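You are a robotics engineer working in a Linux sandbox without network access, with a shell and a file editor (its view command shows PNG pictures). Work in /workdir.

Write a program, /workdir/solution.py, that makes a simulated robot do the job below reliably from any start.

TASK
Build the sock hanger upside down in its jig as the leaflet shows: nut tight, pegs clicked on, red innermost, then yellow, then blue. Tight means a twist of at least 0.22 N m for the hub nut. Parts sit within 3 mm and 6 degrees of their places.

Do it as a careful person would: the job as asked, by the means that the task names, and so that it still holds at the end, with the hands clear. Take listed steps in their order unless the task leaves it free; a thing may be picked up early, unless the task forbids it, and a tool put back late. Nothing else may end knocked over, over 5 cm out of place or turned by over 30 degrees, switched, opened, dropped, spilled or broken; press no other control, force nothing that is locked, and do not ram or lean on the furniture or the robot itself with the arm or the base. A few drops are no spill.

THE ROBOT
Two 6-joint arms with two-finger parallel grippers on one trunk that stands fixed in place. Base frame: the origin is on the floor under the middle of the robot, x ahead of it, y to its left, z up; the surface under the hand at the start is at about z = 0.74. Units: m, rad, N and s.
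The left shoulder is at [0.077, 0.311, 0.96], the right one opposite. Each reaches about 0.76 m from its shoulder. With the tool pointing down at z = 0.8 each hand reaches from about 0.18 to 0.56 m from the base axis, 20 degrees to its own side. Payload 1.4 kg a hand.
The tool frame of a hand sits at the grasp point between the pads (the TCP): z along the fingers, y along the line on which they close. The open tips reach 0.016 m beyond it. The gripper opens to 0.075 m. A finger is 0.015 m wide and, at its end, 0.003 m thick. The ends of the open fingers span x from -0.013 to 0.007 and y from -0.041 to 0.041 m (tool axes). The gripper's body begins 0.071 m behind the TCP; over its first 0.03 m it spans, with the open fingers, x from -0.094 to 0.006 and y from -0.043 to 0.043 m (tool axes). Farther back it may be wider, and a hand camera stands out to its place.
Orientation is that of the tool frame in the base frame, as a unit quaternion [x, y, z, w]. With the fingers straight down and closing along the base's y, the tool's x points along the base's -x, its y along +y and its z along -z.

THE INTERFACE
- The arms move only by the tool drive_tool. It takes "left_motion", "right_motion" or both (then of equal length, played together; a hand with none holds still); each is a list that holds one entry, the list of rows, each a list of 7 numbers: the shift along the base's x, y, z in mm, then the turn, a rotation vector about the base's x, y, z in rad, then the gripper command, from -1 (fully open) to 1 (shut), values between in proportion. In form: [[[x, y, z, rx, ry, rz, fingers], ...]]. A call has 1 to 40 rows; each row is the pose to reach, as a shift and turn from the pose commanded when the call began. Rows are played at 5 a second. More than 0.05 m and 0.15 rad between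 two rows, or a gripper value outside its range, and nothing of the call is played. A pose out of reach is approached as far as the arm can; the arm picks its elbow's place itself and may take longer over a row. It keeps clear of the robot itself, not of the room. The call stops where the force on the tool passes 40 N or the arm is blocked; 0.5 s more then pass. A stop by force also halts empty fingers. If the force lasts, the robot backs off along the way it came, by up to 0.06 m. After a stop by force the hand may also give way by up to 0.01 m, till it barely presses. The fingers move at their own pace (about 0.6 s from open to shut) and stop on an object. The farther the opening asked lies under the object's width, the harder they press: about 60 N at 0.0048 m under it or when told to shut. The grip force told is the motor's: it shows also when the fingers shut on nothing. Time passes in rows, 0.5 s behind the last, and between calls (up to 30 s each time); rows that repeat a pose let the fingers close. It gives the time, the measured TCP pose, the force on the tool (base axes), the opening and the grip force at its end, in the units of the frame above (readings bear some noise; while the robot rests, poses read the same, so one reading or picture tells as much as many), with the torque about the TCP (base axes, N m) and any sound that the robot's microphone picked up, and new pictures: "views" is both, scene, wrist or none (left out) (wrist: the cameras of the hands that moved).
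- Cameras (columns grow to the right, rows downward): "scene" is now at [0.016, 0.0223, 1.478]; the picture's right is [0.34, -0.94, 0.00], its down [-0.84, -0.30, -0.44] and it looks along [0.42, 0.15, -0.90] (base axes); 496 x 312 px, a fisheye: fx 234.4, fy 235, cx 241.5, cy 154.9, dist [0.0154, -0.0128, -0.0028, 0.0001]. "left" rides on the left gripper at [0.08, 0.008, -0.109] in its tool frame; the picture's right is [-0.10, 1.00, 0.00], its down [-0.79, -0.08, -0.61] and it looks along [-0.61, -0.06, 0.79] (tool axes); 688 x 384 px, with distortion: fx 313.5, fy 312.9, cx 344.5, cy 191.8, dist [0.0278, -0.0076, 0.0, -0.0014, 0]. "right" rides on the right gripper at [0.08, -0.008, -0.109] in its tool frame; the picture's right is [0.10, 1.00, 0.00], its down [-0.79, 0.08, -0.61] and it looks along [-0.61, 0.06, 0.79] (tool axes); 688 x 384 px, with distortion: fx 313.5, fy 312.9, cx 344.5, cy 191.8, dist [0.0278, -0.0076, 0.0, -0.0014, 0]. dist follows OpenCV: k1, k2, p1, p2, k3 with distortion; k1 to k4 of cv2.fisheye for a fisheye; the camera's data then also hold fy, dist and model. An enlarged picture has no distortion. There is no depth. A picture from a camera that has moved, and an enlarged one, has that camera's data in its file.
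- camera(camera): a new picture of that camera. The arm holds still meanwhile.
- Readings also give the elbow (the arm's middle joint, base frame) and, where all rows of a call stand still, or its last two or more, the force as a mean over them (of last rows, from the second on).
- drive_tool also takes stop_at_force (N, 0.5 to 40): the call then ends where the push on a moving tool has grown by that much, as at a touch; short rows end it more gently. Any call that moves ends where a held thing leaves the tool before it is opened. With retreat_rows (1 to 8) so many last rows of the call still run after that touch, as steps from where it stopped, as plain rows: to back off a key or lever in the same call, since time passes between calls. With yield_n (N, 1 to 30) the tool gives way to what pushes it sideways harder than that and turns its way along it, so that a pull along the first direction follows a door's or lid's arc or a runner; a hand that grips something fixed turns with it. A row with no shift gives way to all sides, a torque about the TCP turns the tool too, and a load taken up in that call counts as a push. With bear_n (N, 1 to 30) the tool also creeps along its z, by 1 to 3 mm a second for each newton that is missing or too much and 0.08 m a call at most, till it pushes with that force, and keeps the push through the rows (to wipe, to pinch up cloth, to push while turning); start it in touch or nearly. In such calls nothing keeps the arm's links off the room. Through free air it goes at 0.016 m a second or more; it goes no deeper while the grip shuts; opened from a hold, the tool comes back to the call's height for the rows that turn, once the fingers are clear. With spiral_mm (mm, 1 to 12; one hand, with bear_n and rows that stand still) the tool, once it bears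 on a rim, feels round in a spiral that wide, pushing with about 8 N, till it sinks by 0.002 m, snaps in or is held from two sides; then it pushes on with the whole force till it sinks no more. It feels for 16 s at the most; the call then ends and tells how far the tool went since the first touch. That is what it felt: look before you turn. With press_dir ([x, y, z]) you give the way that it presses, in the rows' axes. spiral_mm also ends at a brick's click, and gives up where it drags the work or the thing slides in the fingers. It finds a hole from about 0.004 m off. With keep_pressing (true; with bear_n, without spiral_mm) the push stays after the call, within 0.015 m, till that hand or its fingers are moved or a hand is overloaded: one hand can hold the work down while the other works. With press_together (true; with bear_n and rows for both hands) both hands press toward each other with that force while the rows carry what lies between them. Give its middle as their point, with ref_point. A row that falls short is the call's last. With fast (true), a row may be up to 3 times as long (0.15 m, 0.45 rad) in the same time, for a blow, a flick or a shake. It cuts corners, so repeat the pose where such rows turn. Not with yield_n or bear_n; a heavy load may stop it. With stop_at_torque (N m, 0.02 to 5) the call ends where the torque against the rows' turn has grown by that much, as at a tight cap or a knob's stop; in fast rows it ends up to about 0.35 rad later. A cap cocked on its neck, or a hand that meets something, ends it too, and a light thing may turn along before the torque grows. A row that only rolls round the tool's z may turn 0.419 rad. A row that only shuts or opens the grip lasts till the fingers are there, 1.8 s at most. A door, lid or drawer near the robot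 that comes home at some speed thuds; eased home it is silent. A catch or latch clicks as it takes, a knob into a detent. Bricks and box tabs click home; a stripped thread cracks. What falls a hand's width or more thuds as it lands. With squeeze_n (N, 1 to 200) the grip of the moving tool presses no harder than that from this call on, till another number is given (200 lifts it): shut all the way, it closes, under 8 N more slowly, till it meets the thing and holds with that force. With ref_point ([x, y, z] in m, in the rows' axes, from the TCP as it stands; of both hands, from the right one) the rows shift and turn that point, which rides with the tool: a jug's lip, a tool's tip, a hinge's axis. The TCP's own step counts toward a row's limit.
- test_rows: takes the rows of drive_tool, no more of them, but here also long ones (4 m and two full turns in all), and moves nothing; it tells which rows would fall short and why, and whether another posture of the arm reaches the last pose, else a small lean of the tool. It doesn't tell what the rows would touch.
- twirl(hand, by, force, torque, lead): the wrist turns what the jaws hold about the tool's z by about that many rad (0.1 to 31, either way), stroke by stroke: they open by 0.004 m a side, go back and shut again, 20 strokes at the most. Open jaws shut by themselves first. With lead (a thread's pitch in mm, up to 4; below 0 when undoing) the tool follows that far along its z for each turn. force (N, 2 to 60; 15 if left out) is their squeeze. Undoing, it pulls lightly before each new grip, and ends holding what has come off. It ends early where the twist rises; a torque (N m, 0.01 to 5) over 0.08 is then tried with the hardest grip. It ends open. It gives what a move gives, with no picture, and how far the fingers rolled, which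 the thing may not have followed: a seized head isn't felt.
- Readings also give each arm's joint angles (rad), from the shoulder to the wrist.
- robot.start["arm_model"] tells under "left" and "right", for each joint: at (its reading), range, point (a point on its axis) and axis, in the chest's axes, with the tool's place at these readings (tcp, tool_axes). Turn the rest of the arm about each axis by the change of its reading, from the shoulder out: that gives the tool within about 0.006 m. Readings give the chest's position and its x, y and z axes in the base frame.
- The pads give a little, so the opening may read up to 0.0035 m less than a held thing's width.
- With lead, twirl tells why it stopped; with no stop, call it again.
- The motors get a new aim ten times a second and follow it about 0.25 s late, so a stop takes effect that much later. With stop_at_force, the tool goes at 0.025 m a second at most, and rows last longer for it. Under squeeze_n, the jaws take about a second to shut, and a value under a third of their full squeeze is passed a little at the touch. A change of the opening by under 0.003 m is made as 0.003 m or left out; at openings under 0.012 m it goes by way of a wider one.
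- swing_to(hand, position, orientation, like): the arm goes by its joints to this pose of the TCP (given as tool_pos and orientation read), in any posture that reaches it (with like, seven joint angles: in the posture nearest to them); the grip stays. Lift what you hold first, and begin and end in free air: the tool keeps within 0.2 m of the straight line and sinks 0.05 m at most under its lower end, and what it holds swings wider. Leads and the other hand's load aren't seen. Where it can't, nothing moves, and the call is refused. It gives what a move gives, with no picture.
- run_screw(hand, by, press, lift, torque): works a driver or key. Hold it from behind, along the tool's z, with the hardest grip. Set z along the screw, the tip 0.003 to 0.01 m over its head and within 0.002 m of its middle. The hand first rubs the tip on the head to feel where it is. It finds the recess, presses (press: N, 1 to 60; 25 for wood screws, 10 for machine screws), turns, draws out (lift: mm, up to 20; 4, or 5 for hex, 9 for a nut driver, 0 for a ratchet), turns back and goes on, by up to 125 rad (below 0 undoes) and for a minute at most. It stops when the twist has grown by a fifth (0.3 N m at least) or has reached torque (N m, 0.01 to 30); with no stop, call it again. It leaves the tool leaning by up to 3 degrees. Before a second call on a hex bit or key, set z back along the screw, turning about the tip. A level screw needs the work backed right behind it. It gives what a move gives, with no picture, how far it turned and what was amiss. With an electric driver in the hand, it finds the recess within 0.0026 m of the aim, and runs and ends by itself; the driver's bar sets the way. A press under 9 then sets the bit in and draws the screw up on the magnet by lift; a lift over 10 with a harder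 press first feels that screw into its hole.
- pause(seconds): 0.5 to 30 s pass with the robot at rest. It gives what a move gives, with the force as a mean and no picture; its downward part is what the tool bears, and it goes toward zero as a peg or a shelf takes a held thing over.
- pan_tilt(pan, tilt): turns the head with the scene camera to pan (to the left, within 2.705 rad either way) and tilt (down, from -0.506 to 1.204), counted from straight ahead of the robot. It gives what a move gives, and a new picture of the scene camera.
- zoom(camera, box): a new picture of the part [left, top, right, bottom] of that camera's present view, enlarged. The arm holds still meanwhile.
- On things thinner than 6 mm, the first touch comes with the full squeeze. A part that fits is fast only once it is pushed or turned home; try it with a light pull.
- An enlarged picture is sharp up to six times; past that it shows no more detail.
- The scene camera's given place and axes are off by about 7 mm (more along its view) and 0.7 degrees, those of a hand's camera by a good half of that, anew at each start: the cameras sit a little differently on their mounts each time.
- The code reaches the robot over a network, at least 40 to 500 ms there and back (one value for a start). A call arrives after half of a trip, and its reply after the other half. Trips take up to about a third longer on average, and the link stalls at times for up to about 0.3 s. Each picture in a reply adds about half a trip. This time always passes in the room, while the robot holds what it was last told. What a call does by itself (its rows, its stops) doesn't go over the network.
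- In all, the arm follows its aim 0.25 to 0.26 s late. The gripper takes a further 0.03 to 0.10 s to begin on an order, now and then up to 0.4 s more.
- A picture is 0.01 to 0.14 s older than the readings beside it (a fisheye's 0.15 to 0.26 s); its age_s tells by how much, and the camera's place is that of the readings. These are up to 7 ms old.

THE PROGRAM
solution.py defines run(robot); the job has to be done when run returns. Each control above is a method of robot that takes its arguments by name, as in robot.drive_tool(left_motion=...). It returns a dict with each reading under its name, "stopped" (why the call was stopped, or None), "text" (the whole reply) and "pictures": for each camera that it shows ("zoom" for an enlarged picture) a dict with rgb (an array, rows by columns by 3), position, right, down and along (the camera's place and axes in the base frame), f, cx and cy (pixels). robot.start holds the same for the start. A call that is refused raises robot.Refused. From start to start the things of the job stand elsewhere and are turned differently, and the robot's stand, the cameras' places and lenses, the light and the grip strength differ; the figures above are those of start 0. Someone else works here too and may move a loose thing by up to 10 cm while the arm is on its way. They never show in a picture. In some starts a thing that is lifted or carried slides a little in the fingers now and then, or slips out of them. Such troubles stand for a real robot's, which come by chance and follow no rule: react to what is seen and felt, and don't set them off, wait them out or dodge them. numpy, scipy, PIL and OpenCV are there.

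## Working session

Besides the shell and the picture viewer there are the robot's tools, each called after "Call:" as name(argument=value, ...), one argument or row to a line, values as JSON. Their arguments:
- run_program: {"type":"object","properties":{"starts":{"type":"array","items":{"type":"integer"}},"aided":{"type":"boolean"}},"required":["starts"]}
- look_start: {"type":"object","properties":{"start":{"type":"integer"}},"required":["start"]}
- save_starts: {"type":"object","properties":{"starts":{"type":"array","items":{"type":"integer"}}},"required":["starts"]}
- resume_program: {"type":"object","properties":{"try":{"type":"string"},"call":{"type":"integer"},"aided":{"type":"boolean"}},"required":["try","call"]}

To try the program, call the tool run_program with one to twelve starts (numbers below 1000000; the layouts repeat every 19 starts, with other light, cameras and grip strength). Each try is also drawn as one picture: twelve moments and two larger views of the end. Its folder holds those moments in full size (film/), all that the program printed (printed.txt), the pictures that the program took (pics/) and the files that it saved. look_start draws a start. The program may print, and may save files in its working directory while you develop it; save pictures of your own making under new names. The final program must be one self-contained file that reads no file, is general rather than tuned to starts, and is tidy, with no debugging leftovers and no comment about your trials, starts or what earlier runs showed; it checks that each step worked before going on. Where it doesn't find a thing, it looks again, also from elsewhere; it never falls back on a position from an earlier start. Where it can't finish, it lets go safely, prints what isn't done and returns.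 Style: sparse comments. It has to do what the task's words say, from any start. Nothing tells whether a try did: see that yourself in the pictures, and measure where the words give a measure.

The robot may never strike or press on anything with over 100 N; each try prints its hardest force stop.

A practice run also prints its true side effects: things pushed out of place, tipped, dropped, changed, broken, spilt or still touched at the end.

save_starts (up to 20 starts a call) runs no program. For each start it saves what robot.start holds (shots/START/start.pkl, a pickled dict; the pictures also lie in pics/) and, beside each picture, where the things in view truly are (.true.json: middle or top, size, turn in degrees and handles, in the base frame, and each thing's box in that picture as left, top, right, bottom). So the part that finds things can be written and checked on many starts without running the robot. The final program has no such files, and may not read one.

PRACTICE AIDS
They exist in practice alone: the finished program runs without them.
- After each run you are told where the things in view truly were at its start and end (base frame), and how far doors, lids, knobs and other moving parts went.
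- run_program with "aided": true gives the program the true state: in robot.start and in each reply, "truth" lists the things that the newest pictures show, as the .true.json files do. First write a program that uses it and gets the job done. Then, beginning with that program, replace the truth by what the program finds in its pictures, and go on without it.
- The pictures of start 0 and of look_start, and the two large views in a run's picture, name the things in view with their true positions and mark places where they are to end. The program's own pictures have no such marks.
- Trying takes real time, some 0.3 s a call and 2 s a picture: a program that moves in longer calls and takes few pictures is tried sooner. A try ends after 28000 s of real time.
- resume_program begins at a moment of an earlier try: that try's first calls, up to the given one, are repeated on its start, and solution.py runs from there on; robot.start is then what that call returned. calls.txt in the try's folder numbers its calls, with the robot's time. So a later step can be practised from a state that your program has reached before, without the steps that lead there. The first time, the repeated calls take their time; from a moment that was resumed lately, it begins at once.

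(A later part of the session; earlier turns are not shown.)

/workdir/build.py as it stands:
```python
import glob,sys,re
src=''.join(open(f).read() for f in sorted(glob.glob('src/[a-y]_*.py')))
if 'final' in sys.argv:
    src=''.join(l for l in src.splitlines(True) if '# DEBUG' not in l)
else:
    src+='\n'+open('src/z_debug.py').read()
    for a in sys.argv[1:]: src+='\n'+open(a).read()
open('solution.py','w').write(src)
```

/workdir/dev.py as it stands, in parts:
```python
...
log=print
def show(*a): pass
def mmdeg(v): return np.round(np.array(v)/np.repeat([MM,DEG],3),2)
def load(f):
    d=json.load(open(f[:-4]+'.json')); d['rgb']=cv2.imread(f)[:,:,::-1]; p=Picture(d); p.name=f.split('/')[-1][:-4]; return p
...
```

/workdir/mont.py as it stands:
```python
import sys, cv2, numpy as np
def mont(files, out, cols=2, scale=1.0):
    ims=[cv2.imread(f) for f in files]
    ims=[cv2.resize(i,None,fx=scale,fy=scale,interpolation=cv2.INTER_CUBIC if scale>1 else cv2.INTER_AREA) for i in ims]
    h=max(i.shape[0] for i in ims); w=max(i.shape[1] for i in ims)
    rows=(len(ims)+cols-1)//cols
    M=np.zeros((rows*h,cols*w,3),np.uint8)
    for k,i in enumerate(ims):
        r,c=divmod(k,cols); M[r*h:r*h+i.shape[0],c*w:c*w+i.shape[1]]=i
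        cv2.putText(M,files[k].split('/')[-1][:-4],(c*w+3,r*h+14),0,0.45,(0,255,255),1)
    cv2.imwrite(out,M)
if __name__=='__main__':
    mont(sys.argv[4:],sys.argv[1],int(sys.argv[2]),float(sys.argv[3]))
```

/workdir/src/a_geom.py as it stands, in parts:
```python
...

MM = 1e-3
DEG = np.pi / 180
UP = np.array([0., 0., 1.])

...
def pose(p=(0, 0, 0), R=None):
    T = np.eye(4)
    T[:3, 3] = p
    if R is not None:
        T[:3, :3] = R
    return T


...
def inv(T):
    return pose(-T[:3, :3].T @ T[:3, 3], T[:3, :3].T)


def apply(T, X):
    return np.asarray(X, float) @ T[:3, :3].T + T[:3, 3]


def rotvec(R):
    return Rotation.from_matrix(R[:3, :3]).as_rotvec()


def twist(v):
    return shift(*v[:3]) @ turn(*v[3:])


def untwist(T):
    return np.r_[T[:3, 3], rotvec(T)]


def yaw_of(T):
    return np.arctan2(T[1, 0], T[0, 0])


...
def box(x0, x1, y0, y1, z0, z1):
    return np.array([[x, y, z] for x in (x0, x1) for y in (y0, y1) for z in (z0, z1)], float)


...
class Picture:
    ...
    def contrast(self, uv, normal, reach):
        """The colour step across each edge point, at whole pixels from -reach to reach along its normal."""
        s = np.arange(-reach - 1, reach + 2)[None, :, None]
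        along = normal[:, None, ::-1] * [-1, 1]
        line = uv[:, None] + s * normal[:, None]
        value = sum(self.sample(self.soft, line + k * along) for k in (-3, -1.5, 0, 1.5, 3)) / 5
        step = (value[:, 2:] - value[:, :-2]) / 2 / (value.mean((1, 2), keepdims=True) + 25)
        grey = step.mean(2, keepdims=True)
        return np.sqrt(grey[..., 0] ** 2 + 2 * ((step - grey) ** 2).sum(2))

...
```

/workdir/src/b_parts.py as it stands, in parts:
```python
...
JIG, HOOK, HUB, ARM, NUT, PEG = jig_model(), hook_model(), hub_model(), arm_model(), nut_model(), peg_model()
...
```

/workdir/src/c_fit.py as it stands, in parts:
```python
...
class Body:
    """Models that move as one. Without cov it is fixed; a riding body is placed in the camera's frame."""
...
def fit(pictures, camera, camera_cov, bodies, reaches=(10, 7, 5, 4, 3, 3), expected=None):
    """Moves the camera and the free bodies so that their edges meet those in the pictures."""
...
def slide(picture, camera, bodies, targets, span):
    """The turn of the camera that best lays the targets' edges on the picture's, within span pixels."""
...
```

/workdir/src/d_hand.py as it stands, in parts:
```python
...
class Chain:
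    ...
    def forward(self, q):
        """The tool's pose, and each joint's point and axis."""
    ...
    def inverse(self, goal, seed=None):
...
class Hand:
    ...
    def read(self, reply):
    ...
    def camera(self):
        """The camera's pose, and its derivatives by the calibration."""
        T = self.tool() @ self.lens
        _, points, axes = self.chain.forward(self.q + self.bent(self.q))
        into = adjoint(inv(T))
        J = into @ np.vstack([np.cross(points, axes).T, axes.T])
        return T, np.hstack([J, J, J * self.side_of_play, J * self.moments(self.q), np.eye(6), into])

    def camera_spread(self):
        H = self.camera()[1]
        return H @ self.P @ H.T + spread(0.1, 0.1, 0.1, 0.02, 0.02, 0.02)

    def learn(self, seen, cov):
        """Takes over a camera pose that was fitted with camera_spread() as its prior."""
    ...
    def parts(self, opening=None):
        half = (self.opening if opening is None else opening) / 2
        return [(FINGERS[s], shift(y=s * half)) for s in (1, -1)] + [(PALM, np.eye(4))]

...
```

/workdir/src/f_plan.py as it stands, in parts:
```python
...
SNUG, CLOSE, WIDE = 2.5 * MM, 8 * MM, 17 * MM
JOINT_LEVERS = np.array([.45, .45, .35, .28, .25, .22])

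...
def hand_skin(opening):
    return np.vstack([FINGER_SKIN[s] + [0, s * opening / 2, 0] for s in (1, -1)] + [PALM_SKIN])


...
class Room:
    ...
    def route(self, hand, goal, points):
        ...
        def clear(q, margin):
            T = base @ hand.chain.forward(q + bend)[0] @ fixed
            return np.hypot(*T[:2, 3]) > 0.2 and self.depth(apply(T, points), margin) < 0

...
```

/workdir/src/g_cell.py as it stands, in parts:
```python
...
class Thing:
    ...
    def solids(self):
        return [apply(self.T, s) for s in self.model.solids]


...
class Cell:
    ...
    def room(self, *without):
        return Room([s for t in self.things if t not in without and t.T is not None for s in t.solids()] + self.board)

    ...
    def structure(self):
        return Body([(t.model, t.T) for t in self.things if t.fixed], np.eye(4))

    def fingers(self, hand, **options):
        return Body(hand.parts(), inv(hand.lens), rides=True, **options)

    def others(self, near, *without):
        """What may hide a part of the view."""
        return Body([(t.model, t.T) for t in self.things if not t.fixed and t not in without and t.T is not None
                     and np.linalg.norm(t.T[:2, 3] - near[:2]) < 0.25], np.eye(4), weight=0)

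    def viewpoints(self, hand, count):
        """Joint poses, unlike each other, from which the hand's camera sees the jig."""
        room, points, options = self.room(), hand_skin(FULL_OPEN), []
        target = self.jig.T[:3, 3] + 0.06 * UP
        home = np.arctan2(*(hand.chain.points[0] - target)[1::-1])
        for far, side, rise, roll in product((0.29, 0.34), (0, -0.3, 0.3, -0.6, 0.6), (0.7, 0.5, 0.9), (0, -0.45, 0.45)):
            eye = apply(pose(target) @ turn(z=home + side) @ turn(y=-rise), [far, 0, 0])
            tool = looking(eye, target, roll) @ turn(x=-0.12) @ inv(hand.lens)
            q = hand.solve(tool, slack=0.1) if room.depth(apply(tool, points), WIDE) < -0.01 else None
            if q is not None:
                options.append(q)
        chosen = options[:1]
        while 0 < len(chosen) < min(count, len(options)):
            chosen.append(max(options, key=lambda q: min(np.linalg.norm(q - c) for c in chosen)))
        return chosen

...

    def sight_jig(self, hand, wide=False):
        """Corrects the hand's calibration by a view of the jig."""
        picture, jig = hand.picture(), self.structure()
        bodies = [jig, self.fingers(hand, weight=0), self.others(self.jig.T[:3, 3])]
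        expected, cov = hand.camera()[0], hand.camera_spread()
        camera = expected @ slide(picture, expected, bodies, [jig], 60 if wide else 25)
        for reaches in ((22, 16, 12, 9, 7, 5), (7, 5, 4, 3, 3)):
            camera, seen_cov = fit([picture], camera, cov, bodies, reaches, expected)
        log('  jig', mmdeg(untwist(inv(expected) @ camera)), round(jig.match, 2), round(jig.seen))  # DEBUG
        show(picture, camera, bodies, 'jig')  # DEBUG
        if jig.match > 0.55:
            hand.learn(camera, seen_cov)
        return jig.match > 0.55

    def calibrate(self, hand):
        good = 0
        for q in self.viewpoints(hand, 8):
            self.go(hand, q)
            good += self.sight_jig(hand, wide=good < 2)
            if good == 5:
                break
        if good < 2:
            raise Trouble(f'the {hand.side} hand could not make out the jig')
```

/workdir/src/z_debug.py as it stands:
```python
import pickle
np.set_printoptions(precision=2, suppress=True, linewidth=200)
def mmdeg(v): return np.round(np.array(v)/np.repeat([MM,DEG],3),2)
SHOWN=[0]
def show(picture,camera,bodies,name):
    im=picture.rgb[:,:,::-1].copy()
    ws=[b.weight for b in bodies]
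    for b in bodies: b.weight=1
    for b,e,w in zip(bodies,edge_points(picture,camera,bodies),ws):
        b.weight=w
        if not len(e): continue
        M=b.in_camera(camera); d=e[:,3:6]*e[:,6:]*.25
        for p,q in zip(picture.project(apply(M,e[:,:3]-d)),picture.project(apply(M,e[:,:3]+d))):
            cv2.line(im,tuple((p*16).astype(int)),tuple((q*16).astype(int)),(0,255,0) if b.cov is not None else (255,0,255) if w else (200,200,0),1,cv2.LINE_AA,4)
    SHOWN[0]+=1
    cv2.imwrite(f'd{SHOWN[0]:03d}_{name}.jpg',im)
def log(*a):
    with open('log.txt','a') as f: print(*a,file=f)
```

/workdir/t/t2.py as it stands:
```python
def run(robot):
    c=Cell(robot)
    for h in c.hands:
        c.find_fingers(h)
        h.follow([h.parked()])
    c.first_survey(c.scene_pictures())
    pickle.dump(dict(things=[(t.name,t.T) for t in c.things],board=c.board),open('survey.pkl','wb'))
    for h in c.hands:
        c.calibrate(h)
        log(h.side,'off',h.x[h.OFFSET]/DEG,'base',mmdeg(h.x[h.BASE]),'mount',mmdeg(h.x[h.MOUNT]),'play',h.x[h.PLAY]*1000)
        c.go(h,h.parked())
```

Call:
run_program(
  starts=[2,3,4],
)

```text
start 2: the program ran to its end; ended at 138 s after 47 calls; force stops 0; side effects: none; picture: runs/013_start2/film.png
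truly, at the start (base frame, m): hanger hook middle [0.21, 0.095, 0.751], turned -6.0 degrees; hanger hub middle [0.269, -0.081, 0.747], turned -6.0 degrees; hanger arm middle [0.452, 0.271, 0.75], turned -1.0 degrees; hanger arm middle [0.214, -0.301, 0.75], turned -80.0 degrees; hanger arm middle [0.307, 0.376, 0.75], turned -164.0 degrees; hanger arm middle [0.416, -0.609, 0.75], turned 97.0 degrees; hub nut middle [0.364, -0.234, 0.75], turned 120.0 degrees; hanger peg middle [0.442, 0.122, 0.791], turned -32.0 degrees; hanger peg middle [0.502, -0.303, 0.791], turned 3.0 degrees; hanger peg middle [0.455, -0.261, 0.791], turned 3.0 degrees; hanger peg middle [0.396, 0.047, 0.791], turned -32.0 degrees; hanger peg middle [0.46, -0.349, 0.791], turned 3.0 degrees; hanger peg middle [0.381, 0.109, 0.791], turned -32.0 degrees; hanger peg middle [0.505, -0.347, 0.791], turned 3.0 degrees; hanger peg middle [0.358, 0.071, 0.791], turned -32.0 degrees; hanger peg middle [0.5, -0.259, 0.791], turned 3.0 degrees
truly, at the end (base frame, m): hanger hook middle [0.21, 0.095, 0.751], turned -6.0 degrees; hanger hub middle [0.269, -0.081, 0.747], turned -6.0 degrees; hanger arm middle [0.452, 0.271, 0.75], turned -1.0 degrees; hanger arm middle [0.214, -0.301, 0.75], turned -80.0 degrees; hanger arm middle [0.307, 0.376, 0.75], turned -164.0 degrees; hanger arm middle [0.416, -0.609, 0.75], turned 97.0 degrees; hub nut middle [0.364, -0.234, 0.75], turned 120.0 degrees; hanger peg middle [0.442, 0.122, 0.791], turned -32.0 degrees; hanger peg middle [0.502, -0.303, 0.791], turned 3.0 degrees; hanger peg middle [0.455, -0.261, 0.791], turned 3.0 degrees; hanger peg middle [0.396, 0.047, 0.791], turned -32.0 degrees; hanger peg middle [0.46, -0.349, 0.791], turned 3.0 degrees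; hanger peg middle [0.381, 0.109, 0.791], turned -32.0 degrees; hanger peg middle [0.505, -0.347, 0.791], turned 3.0 degrees; hanger peg middle [0.358, 0.071, 0.791], turned -32.0 degrees; hanger peg middle [0.5, -0.259, 0.791], turned 3.0 degrees

start 3: the program ran to its end; ended at 152 s after 47 calls; force stops 0; side effects: none; picture: runs/013_start3/film.png
truly, at the start (base frame, m): hanger hook middle [0.348, 0.203, 0.751], turned -9.0 degrees; hanger hub middle [0.336, -0.239, 0.747], turned 38.0 degrees; hanger arm middle [0.49, 0.363, 0.75], turned -22.0 degrees; hanger arm middle [0.385, -0.346, 0.75], turned -7.0 degrees; hanger arm middle [0.558, 0.481, 0.75], turned 158.0 degrees; hanger arm middle [0.508, -0.436, 0.75], turned -11.0 degrees; hub nut middle [0.452, -0.116, 0.75], turned -149.0 degrees; hanger peg middle [0.525, 0.262, 0.791], turned 2.0 degrees; hanger peg middle [0.507, -0.253, 0.791], turned -6.0 degrees; hanger peg middle [0.467, -0.204, 0.791], turned -6.0 degrees; hanger peg middle [0.529, 0.174, 0.791], turned 2.0 degrees; hanger peg middle [0.457, -0.292, 0.791], turned -6.0 degrees; hanger peg middle [0.482, 0.216, 0.791], turned 2.0 degrees; hanger peg middle [0.502, -0.297, 0.791], turned -6.0 degrees; hanger peg middle [0.484, 0.172, 0.791], turned 2.0 degrees; hanger peg middle [0.512, -0.209, 0.791], turned -6.0 degrees
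truly, at the end (base frame, m): hanger hook middle [0.348, 0.203, 0.751], turned -9.0 degrees; hanger hub middle [0.336, -0.239, 0.747], turned 38.0 degrees; hanger arm middle [0.49, 0.363, 0.75], turned -22.0 degrees; hanger arm middle [0.385, -0.346, 0.75], turned -7.0 degrees; hanger arm middle [0.558, 0.481, 0.75], turned 158.0 degrees; hanger arm middle [0.508, -0.436, 0.75], turned -11.0 degrees; hub nut middle [0.452, -0.116, 0.75], turned -149.0 degrees; hanger peg middle [0.525, 0.262, 0.791], turned 2.0 degrees; hanger peg middle [0.507, -0.253, 0.791], turned -6.0 degrees; hanger peg middle [0.467, -0.204, 0.791], turned -6.0 degrees; hanger peg middle [0.529, 0.174, 0.791], turned 2.0 degrees; hanger peg middle [0.457, -0.292, 0.791], turned -6.0 degrees; hanger peg middle [0.482, 0.216, 0.791], turned 2.0 degrees; hanger peg middle [0.502, -0.297, 0.791], turned -6.0 degrees; hanger peg middle [0.484, 0.172, 0.791], turned 2.0 degrees; hanger peg middle [0.512, -0.209, 0.791], turned -6.0 degrees

start 4: the program ran to its end; ended at 180 s after 49 calls; force stops 0; side effects: none; picture: runs/013_start4/film.png
truly, at the start (base frame, m): hanger hook middle [0.315, 0.198, 0.751], turned -23.0 degrees; hanger hub middle [0.503, -0.111, 0.747], turned -146.0 degrees; hanger arm middle [0.335, 0.408, 0.75], turned 8.0 degrees; hanger arm middle [0.556, -0.416, 0.75], turned 2.0 degrees; hanger arm middle [0.384, 0.511, 0.75], turned 139.0 degrees; hanger arm middle [0.43, -0.361, 0.75], turned -13.0 degrees; hub nut middle [0.596, -0.494, 0.75], turned 14.0 degrees; hanger peg middle [0.516, 0.329, 0.791], turned -26.0 degrees; hanger peg middle [0.612, -0.244, 0.791], turned -7.0 degrees; hanger peg middle [0.572, -0.195, 0.791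], turned -7.0 degrees; hanger peg middle [0.477, 0.25, 0.791], turned -26.0 degrees; hanger peg middle [0.562, -0.282, 0.791], turned -7.0 degrees; hanger peg middle [0.456, 0.309, 0.791], turned -26.0 degrees; hanger peg middle [0.607, -0.288, 0.791], turned -7.0 degrees; hanger peg middle [0.436, 0.27, 0.791], turned -26.0 degrees; hanger peg middle [0.617, -0.2, 0.791], turned -7.0 degrees
truly, at the end (base frame, m): hanger hook middle [0.315, 0.198, 0.751], turned -23.0 degrees; hanger hub middle [0.503, -0.111, 0.747], turned -146.0 degrees; hanger arm middle [0.335, 0.408, 0.75], turned 8.0 degrees; hanger arm middle [0.556, -0.416, 0.75], turned 2.0 degrees; hanger arm middle [0.384, 0.511, 0.75], turned 139.0 degrees; hanger arm middle [0.43, -0.361, 0.75], turned -13.0 degrees; hub nut middle [0.596, -0.494, 0.75], turned 14.0 degrees; hanger peg middle [0.516, 0.329, 0.791], turned -26.0 degrees; hanger peg middle [0.612, -0.244, 0.791], turned -7.0 degrees; hanger peg middle [0.572, -0.195, 0.791], turned -7.0 degrees; hanger peg middle [0.477, 0.25, 0.791], turned -26.0 degrees; hanger peg middle [0.562, -0.282, 0.791], turned -7.0 degrees; hanger peg middle [0.456, 0.309, 0.791], turned -26.0 degrees; hanger peg middle [0.607, -0.288, 0.791], turned -7.0 degrees; hanger peg middle [0.436, 0.27, 0.791], turned -26.0 degrees; hanger peg middle [0.617, -0.2, 0.791], turned -7.0 degrees
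```

```bash
cd /workdir; for n in 2 3 4; do grep -v found runs/013_start$n/log.txt | cut -c1-170; grep found runs/013_start$n/log.txt | awk '{printf "%s:%s ", $2, $NF}'; echo; done | head -60
```

```text
  fingers [  80.65   11.13 -106.78] [ 0.17 -0.02 -0.25] 0.9
  fingers [  80.66   10.82 -106.88] [ 0.18  0.08 -0.31] 0.91
  fingers [  77.8    -8.99 -110.84] [ 0.16 -0.06 -0.05] 0.82
  fingers [  77.7    -8.72 -110.79] [ 0.22 -0.15 -0.03] 0.94
STOP None ["left hand out of reach, approached as far as the arm can: row 4 (row 4: the arm would meet the robot's body; short by 0.018 m and 0.035 rad)"]
  jig [ 0.9  -3.69 10.34 -1.75 -3.63  3.25] 0.69 414
  jig [-10.18   5.53  -7.64  -0.54   0.38  -1.56] 0.71 503
STOP None ["left hand out of reach, approached as far as the arm can: row 8 (row 8: the arm would meet the robot's body; short by 0.021 m and 0.14 rad)"]
  jig [-0.13 -5.83  2.16  0.86 -0.2  -0.49] 0.61 339
STOP None ["left hand out of reach, approached as far as the arm can: row 1 (row 1: the arm would meet the robot's body; short by 0.005 m and 0.052 rad)"]
  jig [-0.22 -0.16  0.76 -0.01  0.05 -0.02] 0.66 340
STOP None ["left hand out of reach, approached as far as the arm can: row 2 (row 2: the arm would meet the robot's body; short by 0.009 m and 0.052 rad)"]
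  jig [-0.27 -0.24  0.96  0.04 -0.17  0.05] 0.68 381
left off [-0.28  0.77 -0.64  3.78 -1.75 -0.65] base [16.22 14.15 -1.67  0.33 -0.36 -0.05] mount [ 0.99 -0.35 -0.57 -0.32 -0.08 -0.7 ] play [-0.2   3.27 -0.45  3.04  1.   
STOP None ["right hand out of reach, approached as far as the arm can: row 4 (row 4: the arm would meet the robot's body; short by 0.004 m and 0.017 rad)"]
  jig [  2.68 -10.98  10.65  -1.73   2.14  -2.02] 0.81 483
  jig [ 3.56  0.99 -5.57  0.98 -1.29  1.53] 0.8 463
STOP None ["right hand out of reach, approached as far as the arm can: row 22 (row 22: the arm would meet the robot's body; short by 0.006 m and 0.07 rad)"]
  jig [ 3.89  1.76  1.41 -0.91  0.17  0.75] 0.83 288
  jig [ 0.9   0.02 -0.57  0.05  0.31  0.09] 0.84 438
STOP None ["right hand out of reach, approached as far as the arm can: row 9 (row 9: the arm would meet the robot's body; short by 0.014 m and 0.14 rad)"]
  jig [ 0.25  0.45  1.62 -0.15  0.2   0.07] 0.75 483
right off [-0.48  0.59 -0.26  2.01 -2.18  0.13] base [19.46 -6.96  1.49 -0.18 -0.46 -0.03] mount [ 0.25  0.26  0.11  0.18 -0.19 -0.23] play [ 0.76  1.82 -0.51  1.25  1.11
jig:1.04 rack:1.04 rack:1.04 arm:1.12 hub:1.09 arm:1.03 nut:1.00 arm:1.00 hook:0.79 arm:0.61 
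  fingers [  79.45    7.74 -113.15] [0.03 0.04 0.16] 0.8
  fingers [  79.38    7.91 -113.06] [ 0.03 -0.02  0.18] 0.92
  fingers [  79.79  -10.75 -110.22] [0.3  0.04 0.05] 0.82
  fingers [  79.77  -10.64 -110.17] [0.32 0.01 0.05] 0.93
  jig [-6.99  1.16  9.83  2.17 -3.12  2.03] 0.35 520
  jig [-32.14   8.37   5.19  -0.1    4.53  -2.41] 0.73 451
  jig [10.92 -2.89  7.4   0.22 -5.02  3.03] 0.76 467
  jig [ 1.15 -0.47  0.96  0.03  0.03  0.22] 0.76 543
  jig [-1.81  3.56  2.99 -0.78 -0.93  0.74] 0.38 468
left off [-0.49  0.24 -0.53  5.88 -0.26 -0.54] base [29.72  8.69 -2.17  0.26 -0.07 -0.2 ] mount [-0.49 -0.42  0.18  0.29  0.04  0.32] play [0.23 1.92 1.63 2.01 2.37 0.52]
STOP None ["right hand out of reach, approached as far as the arm can: row 4 (row 4: the arm would meet the robot's body; short by 0.004 m and 0.0 rad)"]
  jig [-3.33  0.84 -3.81  1.16 -1.31  0.23] 0.78 525
  jig [-1.35  1.16 -5.54 -0.13  1.19 -0.07] 0.76 491
  jig [ 0.2   1.8   1.45 -0.16  0.38 -0.32] 0.74 542
  jig [-0.89  1.43 -0.03 -0.16  0.02 -0.33] 0.77 554
  jig [ 0.31  0.66  0.07 -0.04  0.21 -0.23] 0.77 528
right off [-0.03  0.16 -0.22 -1.81  0.55 -0.79] base [ 5.26 -2.81  0.27 -0.27 -0.41  0.08] mount [ 0.43 -0.08 -0.    0.08 -0.1  -0.34] play [1.15 1.95 0.16 1.19 2.47 1.07
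jig:1.05 rack:1.05 rack:1.01 arm:1.15 arm:1.11 hub:1.09 arm:1.09 arm:1.06 nut:1.02 hook:0.76 
  fingers [  84.06    5.89 -115.17] [ 0.12 -0.04  0.03] 0.83
  fingers [  84.07    5.65 -115.1 ] [ 0.14  0.03 -0.01] 0.93
  fingers [  79.01   -5.87 -107.93] [0.03 0.4  0.53] 0.88
  fingers [  78.93   -6.31 -107.74] [0.04 0.56 0.48] 0.94
  jig [ 1.48  3.3  -9.08  0.18  0.64 -1.71] 0.78 498
STOP None ["left hand out of reach, approached as far as the arm can: row 27 (row 27: the arm would meet the robot's body; short by 0.005 m and 0.052 rad)"]
  jig [-3.42  0.23  3.03 -0.3   0.52  0.17] 0.8 574
  jig [ 0.09  0.92  0.52 -0.26  0.29 -0.19] 0.74 485
  jig [-0.62  1.29 -1.18 -0.08 -0.23 -0.19] 0.74 435
  jig [-0.44  0.75  0.89 -0.04 -0.06  0.02] 0.77 548
left off [-0.44 -0.04  0.43 -0.78 -0.92  1.97] base [ 2.09  5.29  1.93  0.25 -0.42  0.41] mount [-0.45 -0.2   0.26 -0.13  0.12  0.27] play [ 0.38  1.88  1.43  2.46  1.85 
  jig [-6.71  6.51 -7.55  1.2   1.72 -3.33] 0.83 534
  jig [ 1.27  2.33 -3.95 -0.24  1.2  -0.04] 0.85 461
  jig [ 0.12  0.27  0.88 -0.02  0.28 -0.12] 0.77 515
  jig [-0.14  0.28 -0.8  -0.07  0.22 -0.01] 0.83 433
  jig [-0.2  -0.22  0.66 -0.02  0.16 -0.1 ] 0.79 554
right off [ 0.24  0.06 -0.15  0.31  1.1  -2.79] base [ 0.68 -3.24  0.26 -0.19 -0.3   0.24] mount [ 0.53 -0.23 -0.16  0.08  0.02 -0.42] play [-0.8   1.98  1.27  2.22  2.51
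jig:0.99 rack:1.06 rack:1.04 arm:1.15 arm:1.15 hub:1.11 arm:1.04 arm:1.04 nut:0.99 hook:0.77 
```

```bash
cd /workdir; python3 mont.py v/m.png 2 .9 runs/013_start3/d00[5679]_*.jpg; cat > dbg.py <<'EOF'
from dev import *
import re
st=pickle.load(open('shots/2/start.pkl','rb'))
class R: start=st
for side in ('left','right'):
    h=Hand(R,side); print(side,h.chain.low,h.chain.high); print(h.chain.forward(np.array([0,0,1.57,1.57,1.57,0]))[1]); print(h.chain.forward(np.array([0,0,1.57,1.57,1.57,0]))[0])
EOF
python3 dbg.py; head -c 1500 runs/013_start2/calls.txt
```

```text
left [-2.5831 -1.5359  0.0349 -1.5359  0.0349 -2.0595] [3.0194 2.0595 3.0543 1.5359 3.1067 2.0595]
[[0.0601 0.2999 0.919 ]
 [0.0801 0.2998 0.9599]
 [0.0802 0.2999 1.2239]
 [0.3251 0.2996 1.2841]
 [0.3647 0.2997 1.2101]
 [0.3253 0.2997 1.1748]]
[[-1.      0.0006  0.0016  0.2815]
 [ 0.0006  1.     -0.0008  0.2997]
 [-0.0016 -0.0008 -1.      1.0437]
 [ 0.      0.      0.      1.    ]]
right [-2.5831 -1.5359  0.0349 -1.5359  0.0349 -2.0595] [3.0194 2.0595 3.0543 1.5359 3.1067 2.0595]
[[ 0.0598 -0.3001  0.919 ]
 [ 0.0799 -0.3001  0.9599]
 [ 0.0799 -0.3001  1.2239]
 [ 0.3248 -0.3003  1.284 ]
 [ 0.3644 -0.3003  1.2102]
 [ 0.3249 -0.3002  1.1747]]
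[[-1.      0.0006  0.0015  0.2812]
 [ 0.0006  1.      0.0008 -0.3002]
 [-0.0015  0.0008 -1.      1.0438]
 [ 0.      0.      0.      1.    ]]
1 1.0 s drive_tool
2 1.1 s zoom
3 2.7 s drive_tool
4 2.8 s zoom
5 4.3 s drive_tool
6 10.5 s drive_tool
7 11.5 s drive_tool
8 11.6 s zoom
9 13.1 s drive_tool
10 13.2 s zoom
11 14.7 s drive_tool
12 18.1 s drive_tool
13 19.3 s pan_tilt
14 19.4 s zoom
15 19.6 s zoom
16 19.7 s zoom
17 19.9 s zoom
18 38.9 s drive_tool
19 40.3 s drive_tool
20 40.4 s camera
21 49.6 s drive_tool
22 53.6 s drive_tool
23 53.7 s camera
24 63.0 s drive_tool
25 65.2 s drive_tool
26 65.3 s camera
27 66.6 s drive_tool
28 66.7 s camera
29 68.2 s drive_tool
30 68.2 s camera
31 77.3 s drive_tool
32 78.5 s drive_tool
33 87.6 s drive_tool
34 89.0 s drive_tool
35 89.1 s camera
36 98.4 s drive_tool
37 105.6 s drive_tool
38 105.7 s camera
39 111.2 s drive_tool
40 111.3 s camera
41 116.4 s drive_tool
42 116.5 s camera
43 125.6 s drive_tool
44 128.0 s drive_tool
45 128.1 s camera
46 137.2 s drive_tool
47 138.3 s drive_tool
```

View /workdir/v/m.png

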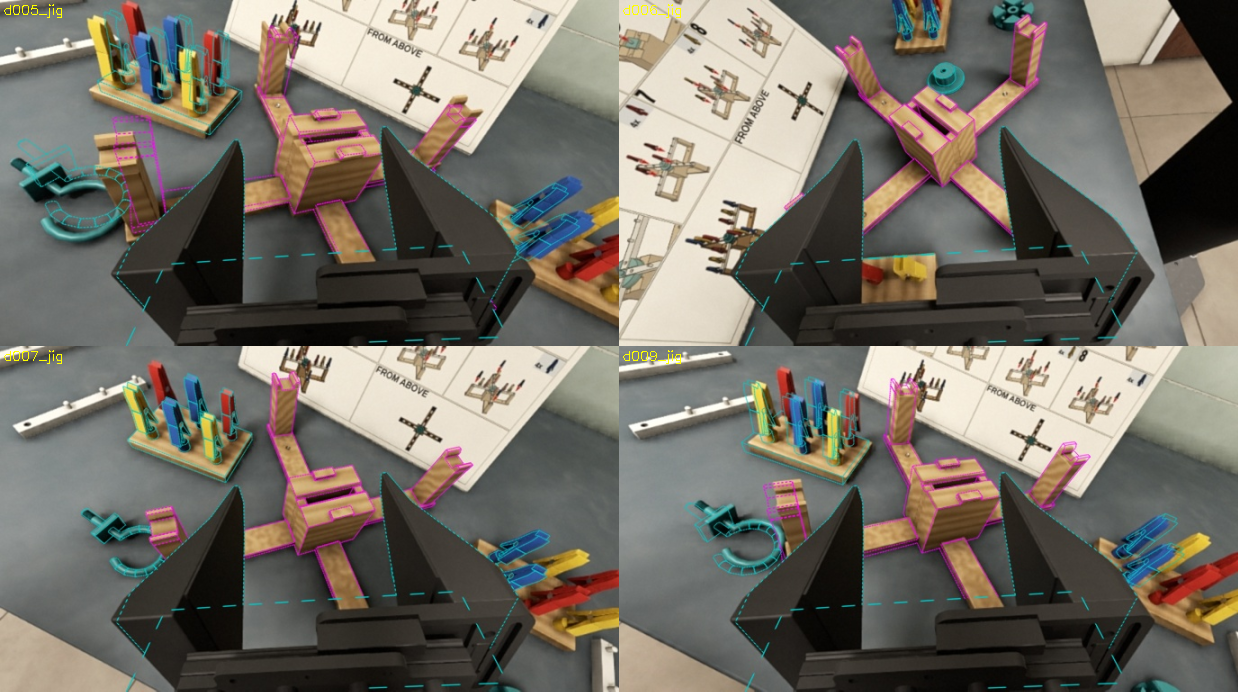

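```bash
cd /workdir; cat > dbg.py <<'EOF'
from dev import *
np.set_printoptions(precision=2)
d='runs/013_start3'; side='left'
st=pickle.load(open('shots/3/start.pkl','rb'))
class R: start=st
sv=pickle.load(open(d+'/survey.pkl','rb')); J=sv['things'][0][1]; print(J[:3,3],yaw_of(J)/DEG)
h=Hand(R,side); h.lens=pose([.0794,.0079,-.1131],h.told_lens[:3,:3])
rng=np.random.default_rng(0)
for f in sorted(glob.glob(d+f'/pics/*{side}.png'))[1:]:
    p=load(f); q=h.chain.inverse(p.told@inv(h.told_lens)); h.q=q
    exp=h.camera()[0]; cov=h.camera_spread(); res=[]
    for k in range(12):
        jig=Body(JIG,J); bodies=[jig,Body(h.parts(.075),inv(h.lens),rides=True,weight=0)]
        cam=exp@twist(rng.multivariate_normal(np.zeros(6),cov)*(k>0))
        cam=cam@slide(p,cam,bodies,[jig],70)
        for reaches in ((22,16,12,9,7,5),(7,5,4,3,3)): cam,c=fit([p],cam,cov*4,bodies,reaches,exp)
        res.append((jig.match,cam))
    m,cam=max(res,key=lambda r:r[0])
    print(p.name,q,'base-frame miss',(cam[:3,3]-exp[:3,3])*1000,rotvec(cam@inv(exp))/DEG,np.round([r[0] for r in res],2))
EOF
python3 dbg.py
```

```text
[0.47 0.02 0.74] -48.408008381301535
024_left [ 1.21  0.71  2.1  -0.22  2.91 -1.69] base-frame miss [25.47  0.78 -4.39] [ 6.61  2.83 -0.11] [0.33 0.27 0.79 0.29 0.28 0.79 0.34 0.29 0.28 0.7  0.79 0.26]
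029_left [-0.04  0.46  1.99  0.49  0.41  1.6 ] base-frame miss [33.3   4.47  1.08] [ 0.37  4.86 -0.29] [0.73 0.73 0.39 0.73 0.73 0.73 0.35 0.73 0.73 0.73 0.47 0.29]
034_left [ 1.23  0.48  1.93  0.52  2.72 -1.39] base-frame miss [31.98  1.44 -2.12] [ 6.36  2.03 -0.43] [0.77 0.77 0.38 0.77 0.29 0.77 0.77 0.53 0.3  0.77 0.41 0.5 ]
036_left [ 1.15  0.58  1.98  0.2   2.71 -1.58] base-frame miss [33.61  0.64 -3.92] [ 6.33  2.37 -0.63] [0.41 0.38 0.35 0.78 0.27 0.29 0.3  0.36 0.38 0.24 0.36 0.3 ]
039_left [ 1.31  0.63  2.01  0.39  2.93 -1.25] base-frame miss [23.67  1.35 -0.55] [6.72 2.32 0.08] [0.5  0.78 0.26 0.42 0.31 0.78 0.31 0.32 0.39 0.28 0.32 0.31]
```

```bash
cd /workdir; python3 - <<'EOF'
s=open('src/a_geom.py').read()
s=s.replace("""        return np.sqrt(grey[..., 0] ** 2 + 2 * ((step - grey) ** 2).sum(2))""","""        return np.sqrt((grey[..., 0] * (1 if reach < 7 else GW[0])) ** 2 + 2 * ((step - grey) ** 2).sum(2))""")
s=s.replace("MM = 1e-3\n","MM = 1e-3\nGW=[1]\n",1)
open('src/a_geom.py','w').write(s)
s=open('dbg.py').read()
s=s.replace("for f in sorted(glob","for GW[0],RS in ((0.3,(22,16,12,9,7,5)),(0.15,(40,30,22,16,12,8)),(0.3,(40,30,22,16,12,8))):\n  for f in sorted(glob").replace("((22,16,12,9,7,5),(7","(RS,(7")
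s=s.replace("print(p.name,q,'base-frame miss',(cam[:3,3]-exp[:3,3])*1000,rotvec(cam@inv(exp))/DEG,np.round([r[0] for r in res],2))","print(sum(r[0]>.68 for r in res),end=' ')")
open('dbg.py','w').write(s)
EOF
time python3 dbg.py
```

```text
[0.47 0.02 0.74] -48.408008381301535
4 9 9 2 3 5 12 11 12 5 3 12 12 11 10 
real	0m20.282s
user	0m19.985s
sys	0m0.260s
```

```bash
cd /workdir; sed -i 's/(1 if reach < 7 else GW\[0\])/(1 if reach < 7 else 0.3)/; /^GW=/d' src/a_geom.py; cat > dbg.py <<'EOF'
from dev import *
np.set_printoptions(precision=2)
for n in (2,3,4):
  d=f'runs/013_start{n}'; st=pickle.load(open(f'shots/{n}/start.pkl','rb'))
  class R: start=st
  L=[l for l in open(d+'/log.txt') if l.startswith(('STOP','  jig'))]; stops=[L[i-1].startswith('STOP') and i>0 for i,l in enumerate(L) if l.startswith('  jig')]
  k=0
  for side in ('left','right'):
    h=Hand(R,side)
    for f in sorted(glob.glob(d+f'/pics/*{side}.png'))[1:]:
        p=load(f); T=p.told@inv(h.told_lens); q=h.chain.inverse(T); _,P,_=h.chain.forward(q)
        X=apply(T,hand_skin(.075)); i=np.hypot(*X[:,:2].T).argmin()
        print(n,side[0],'STOP' if stops[k] else '    ',q,'elb',P[2],'w',P[3],P[4],'hand',X[i]); k+=1
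EOF
python3 dbg.py | grep -E 'STOP|w \[ ?0\.[01]'; python3 -c "
import cv2;i=cv2.imread('/workdir/runs/013_start2/film/04_54s.png') if 0 else None"; ls runs/013_start2/film
```

```text
2 l STOP [ 1.48  0.49  2.15  0.08  2.92 -1.55] elb [0.07 0.16 1.19] w [ 0.09 -0.01  1.01] [ 0.09 -0.08  0.95] hand [ 0.04 -0.01  0.93]
2 l STOP [ 1.4   0.56  1.97  0.73  2.73 -0.74] elb [0.09 0.14 1.18] w [ 0.12 -0.04  1.02] [ 0.12 -0.07  0.94] hand [ 0.06 -0.02  0.94]
2 l STOP [ 1.4   0.56  1.97  0.73  2.73 -0.74] elb [0.09 0.14 1.18] w [ 0.12 -0.04  1.02] [ 0.12 -0.07  0.94] hand [ 0.06 -0.02  0.94]
2 l STOP [ 1.43  0.56  1.98  0.7   2.73 -0.83] elb [0.08 0.14 1.18] w [ 0.11 -0.04  1.02] [ 0.12 -0.08  0.94] hand [ 0.05 -0.01  0.94]
2 r STOP [ 1.33  0.07  2.79 -0.39  2.63 -1.91] elb [ 0.07 -0.26  1.22] w [ 0.1  -0.14  1.  ] [ 0.12 -0.07  0.97] hand [ 0.06 -0.06  0.96]
2 r STOP [0.57 0.21 2.33 0.81 1.43 1.  ] elb [ 0.12 -0.26  1.22] w [ 0.28 -0.16  1.05] [ 0.3  -0.15  0.97] hand [ 0.14 -0.09  0.94]
2 r STOP [ 1.32  0.4   2.28  0.6   2.62 -1.  ] elb [ 0.09 -0.18  1.2 ] w [ 0.13 -0.02  1.01] [0.14 0.   0.93] hand [ 0.07 -0.02  0.92]
3 l      [ 1.21  0.71  2.1  -0.22  2.91 -1.69] elb [0.13 0.12 1.16] w [ 0.18 -0.01  0.95] [ 0.2  -0.08  0.91] hand [ 0.13 -0.02  0.88]
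3 l      [ 1.23  0.48  1.93  0.52  2.72 -1.39] elb [0.11 0.17 1.19] w [ 0.18 -0.03  1.05] [ 0.2  -0.08  0.99] hand [ 0.12 -0.02  0.98]
3 l      [ 1.31  0.63  2.01  0.39  2.93 -1.25] elb [0.11 0.13 1.17] w [ 0.15 -0.03  0.99] [ 0.16 -0.08  0.92] hand [ 0.09 -0.02  0.91]
3 r STOP [ 1.25  0.74  2.05 -0.31  2.88 -1.8 ] elb [ 0.12 -0.11  1.16] w [0.17 0.02 0.95] [0.19 0.09 0.91] hand [0.13 0.04 0.88]
3 r      [ 1.27  0.53  1.87  0.46  2.7  -1.45] elb [ 0.11 -0.15  1.19] w [0.17 0.05 1.05] [0.19 0.1  0.99] hand [0.12 0.04 0.98]
3 r      [ 1.2   0.63  1.91  0.16  2.7  -1.62] elb [ 0.12 -0.14  1.17] w [0.19 0.04 1.  ] [0.22 0.1  0.95] hand [0.15 0.04 0.94]
3 r      [ 1.34  0.66  1.98  0.21  2.91 -1.41] elb [ 0.1  -0.12  1.17] w [0.14 0.04 0.98] [0.15 0.1  0.92] hand [0.09 0.04 0.91]
4 l STOP [ 1.2   0.73  2.07 -0.27  2.86 -1.72] elb [0.13 0.12 1.16] w [ 0.18 -0.01  0.95] [ 0.21 -0.08  0.91] hand [ 0.14 -0.03  0.88]
4 l      [ 1.24  0.53  1.93  0.47  2.76 -1.44] elb [0.11 0.16 1.19] w [ 0.18 -0.04  1.04] [ 0.19 -0.09  0.97] hand [ 0.12 -0.02  0.97]
4 r      [ 1.24  0.73  2.05 -0.27  2.89 -1.77] elb [ 0.12 -0.11  1.16] w [0.17 0.02 0.95] [0.19 0.09 0.91] hand [0.13 0.03 0.88]
4 r      [ 1.26  0.51  1.87  0.49  2.71 -1.46] elb [ 0.11 -0.16  1.19] w [0.17 0.04 1.05] [0.19 0.1  0.99] hand [0.12 0.03 0.99]
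00_0s.png
01_10s.png
02_19s.png
03_39s.png
04_50s.png
05_68s.png
06_77s.png
07_98s.png
08_106s.png
09_111s.png
10_137s.png
11_138s.png
```

```bash
cd /workdir; python3 - <<'EOF'
s=open('src/g_cell.py').read()
s=s.replace("""product((0.29, 0.34), (0, -0.3, 0.3, -0.6, 0.6), (0.7, 0.5, 0.9), (0, -0.45, 0.45)):""","""product((0.28, 0.33), (0, -0.4, 0.4, -0.8, 0.8), (0.75, 0.55, 0.95), (0, -0.3, 0.3)):""")
s=s.replace("""            if q is not None:
                options.append(q)
        chosen""","""            if q is not None and abs(q[4] - np.pi / 2) < 0.8:
                options.append(q)
        chosen""")
a=s.index("    def sight_jig("); b=s.index("    def calibrate(")
s=s[:a]+'''    def sight_jig(self, hand):
        """Corrects the hand's calibration by a view of the jig."""
        picture, jig = hand.picture(), self.structure()
        bodies = [jig, self.fingers(hand, weight=0), self.others(self.jig.T[:3, 3])]
        expected, cov = hand.camera()[0], hand.camera_spread()
        rng = np.random.default_rng(0)
        for attempt in range(14):
            camera = expected @ twist(rng.multivariate_normal(np.zeros(6), cov) * min(attempt, 1.5))
            camera = camera @ slide(picture, camera, bodies, [jig], 70)
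            camera = fit([picture], camera, 4 * cov, bodies, (40, 30, 22, 16, 12, 8), expected)[0]
            camera, seen_cov = fit([picture], camera, cov, bodies, (7, 5, 4, 3, 3), expected)
            if jig.match > 0.62:
                break
        log('  jig', mmdeg(untwist(inv(expected) @ camera)), round(jig.match, 2), round(jig.seen), attempt)  # DEBUG
        show(picture, camera, bodies, 'jig')  # DEBUG
        if jig.match > 0.62:
            hand.learn(camera, seen_cov)
        return jig.match > 0.62

'''+s[b:]
s=s.replace("self.sight_jig(hand, wide=good < 2)","self.sight_jig(hand)").replace("if good == 5:","if good == 4:")
s=s.replace("for s in t.solids()] + self.board)","for s in t.solids()] + self.board + TRUNK)")
open('src/g_cell.py','w').write(s)
s=open('src/f_plan.py').read()
s=s.replace("JOINT_LEVERS =","TRUNK = [s * MM for s in (box(-90, 135, -120, 120, 700, 1600), box(-90, 125, -380, 380, 700, 1000))]\nJOINT_LEVERS =",1)
s=s.replace("return np.hypot(*T[:2, 3]) > 0.2 and self.depth","return self.depth")
open('src/f_plan.py','w').write(s)
EOF
python3 build.py t/t2.py
```

```text
(no output)
```

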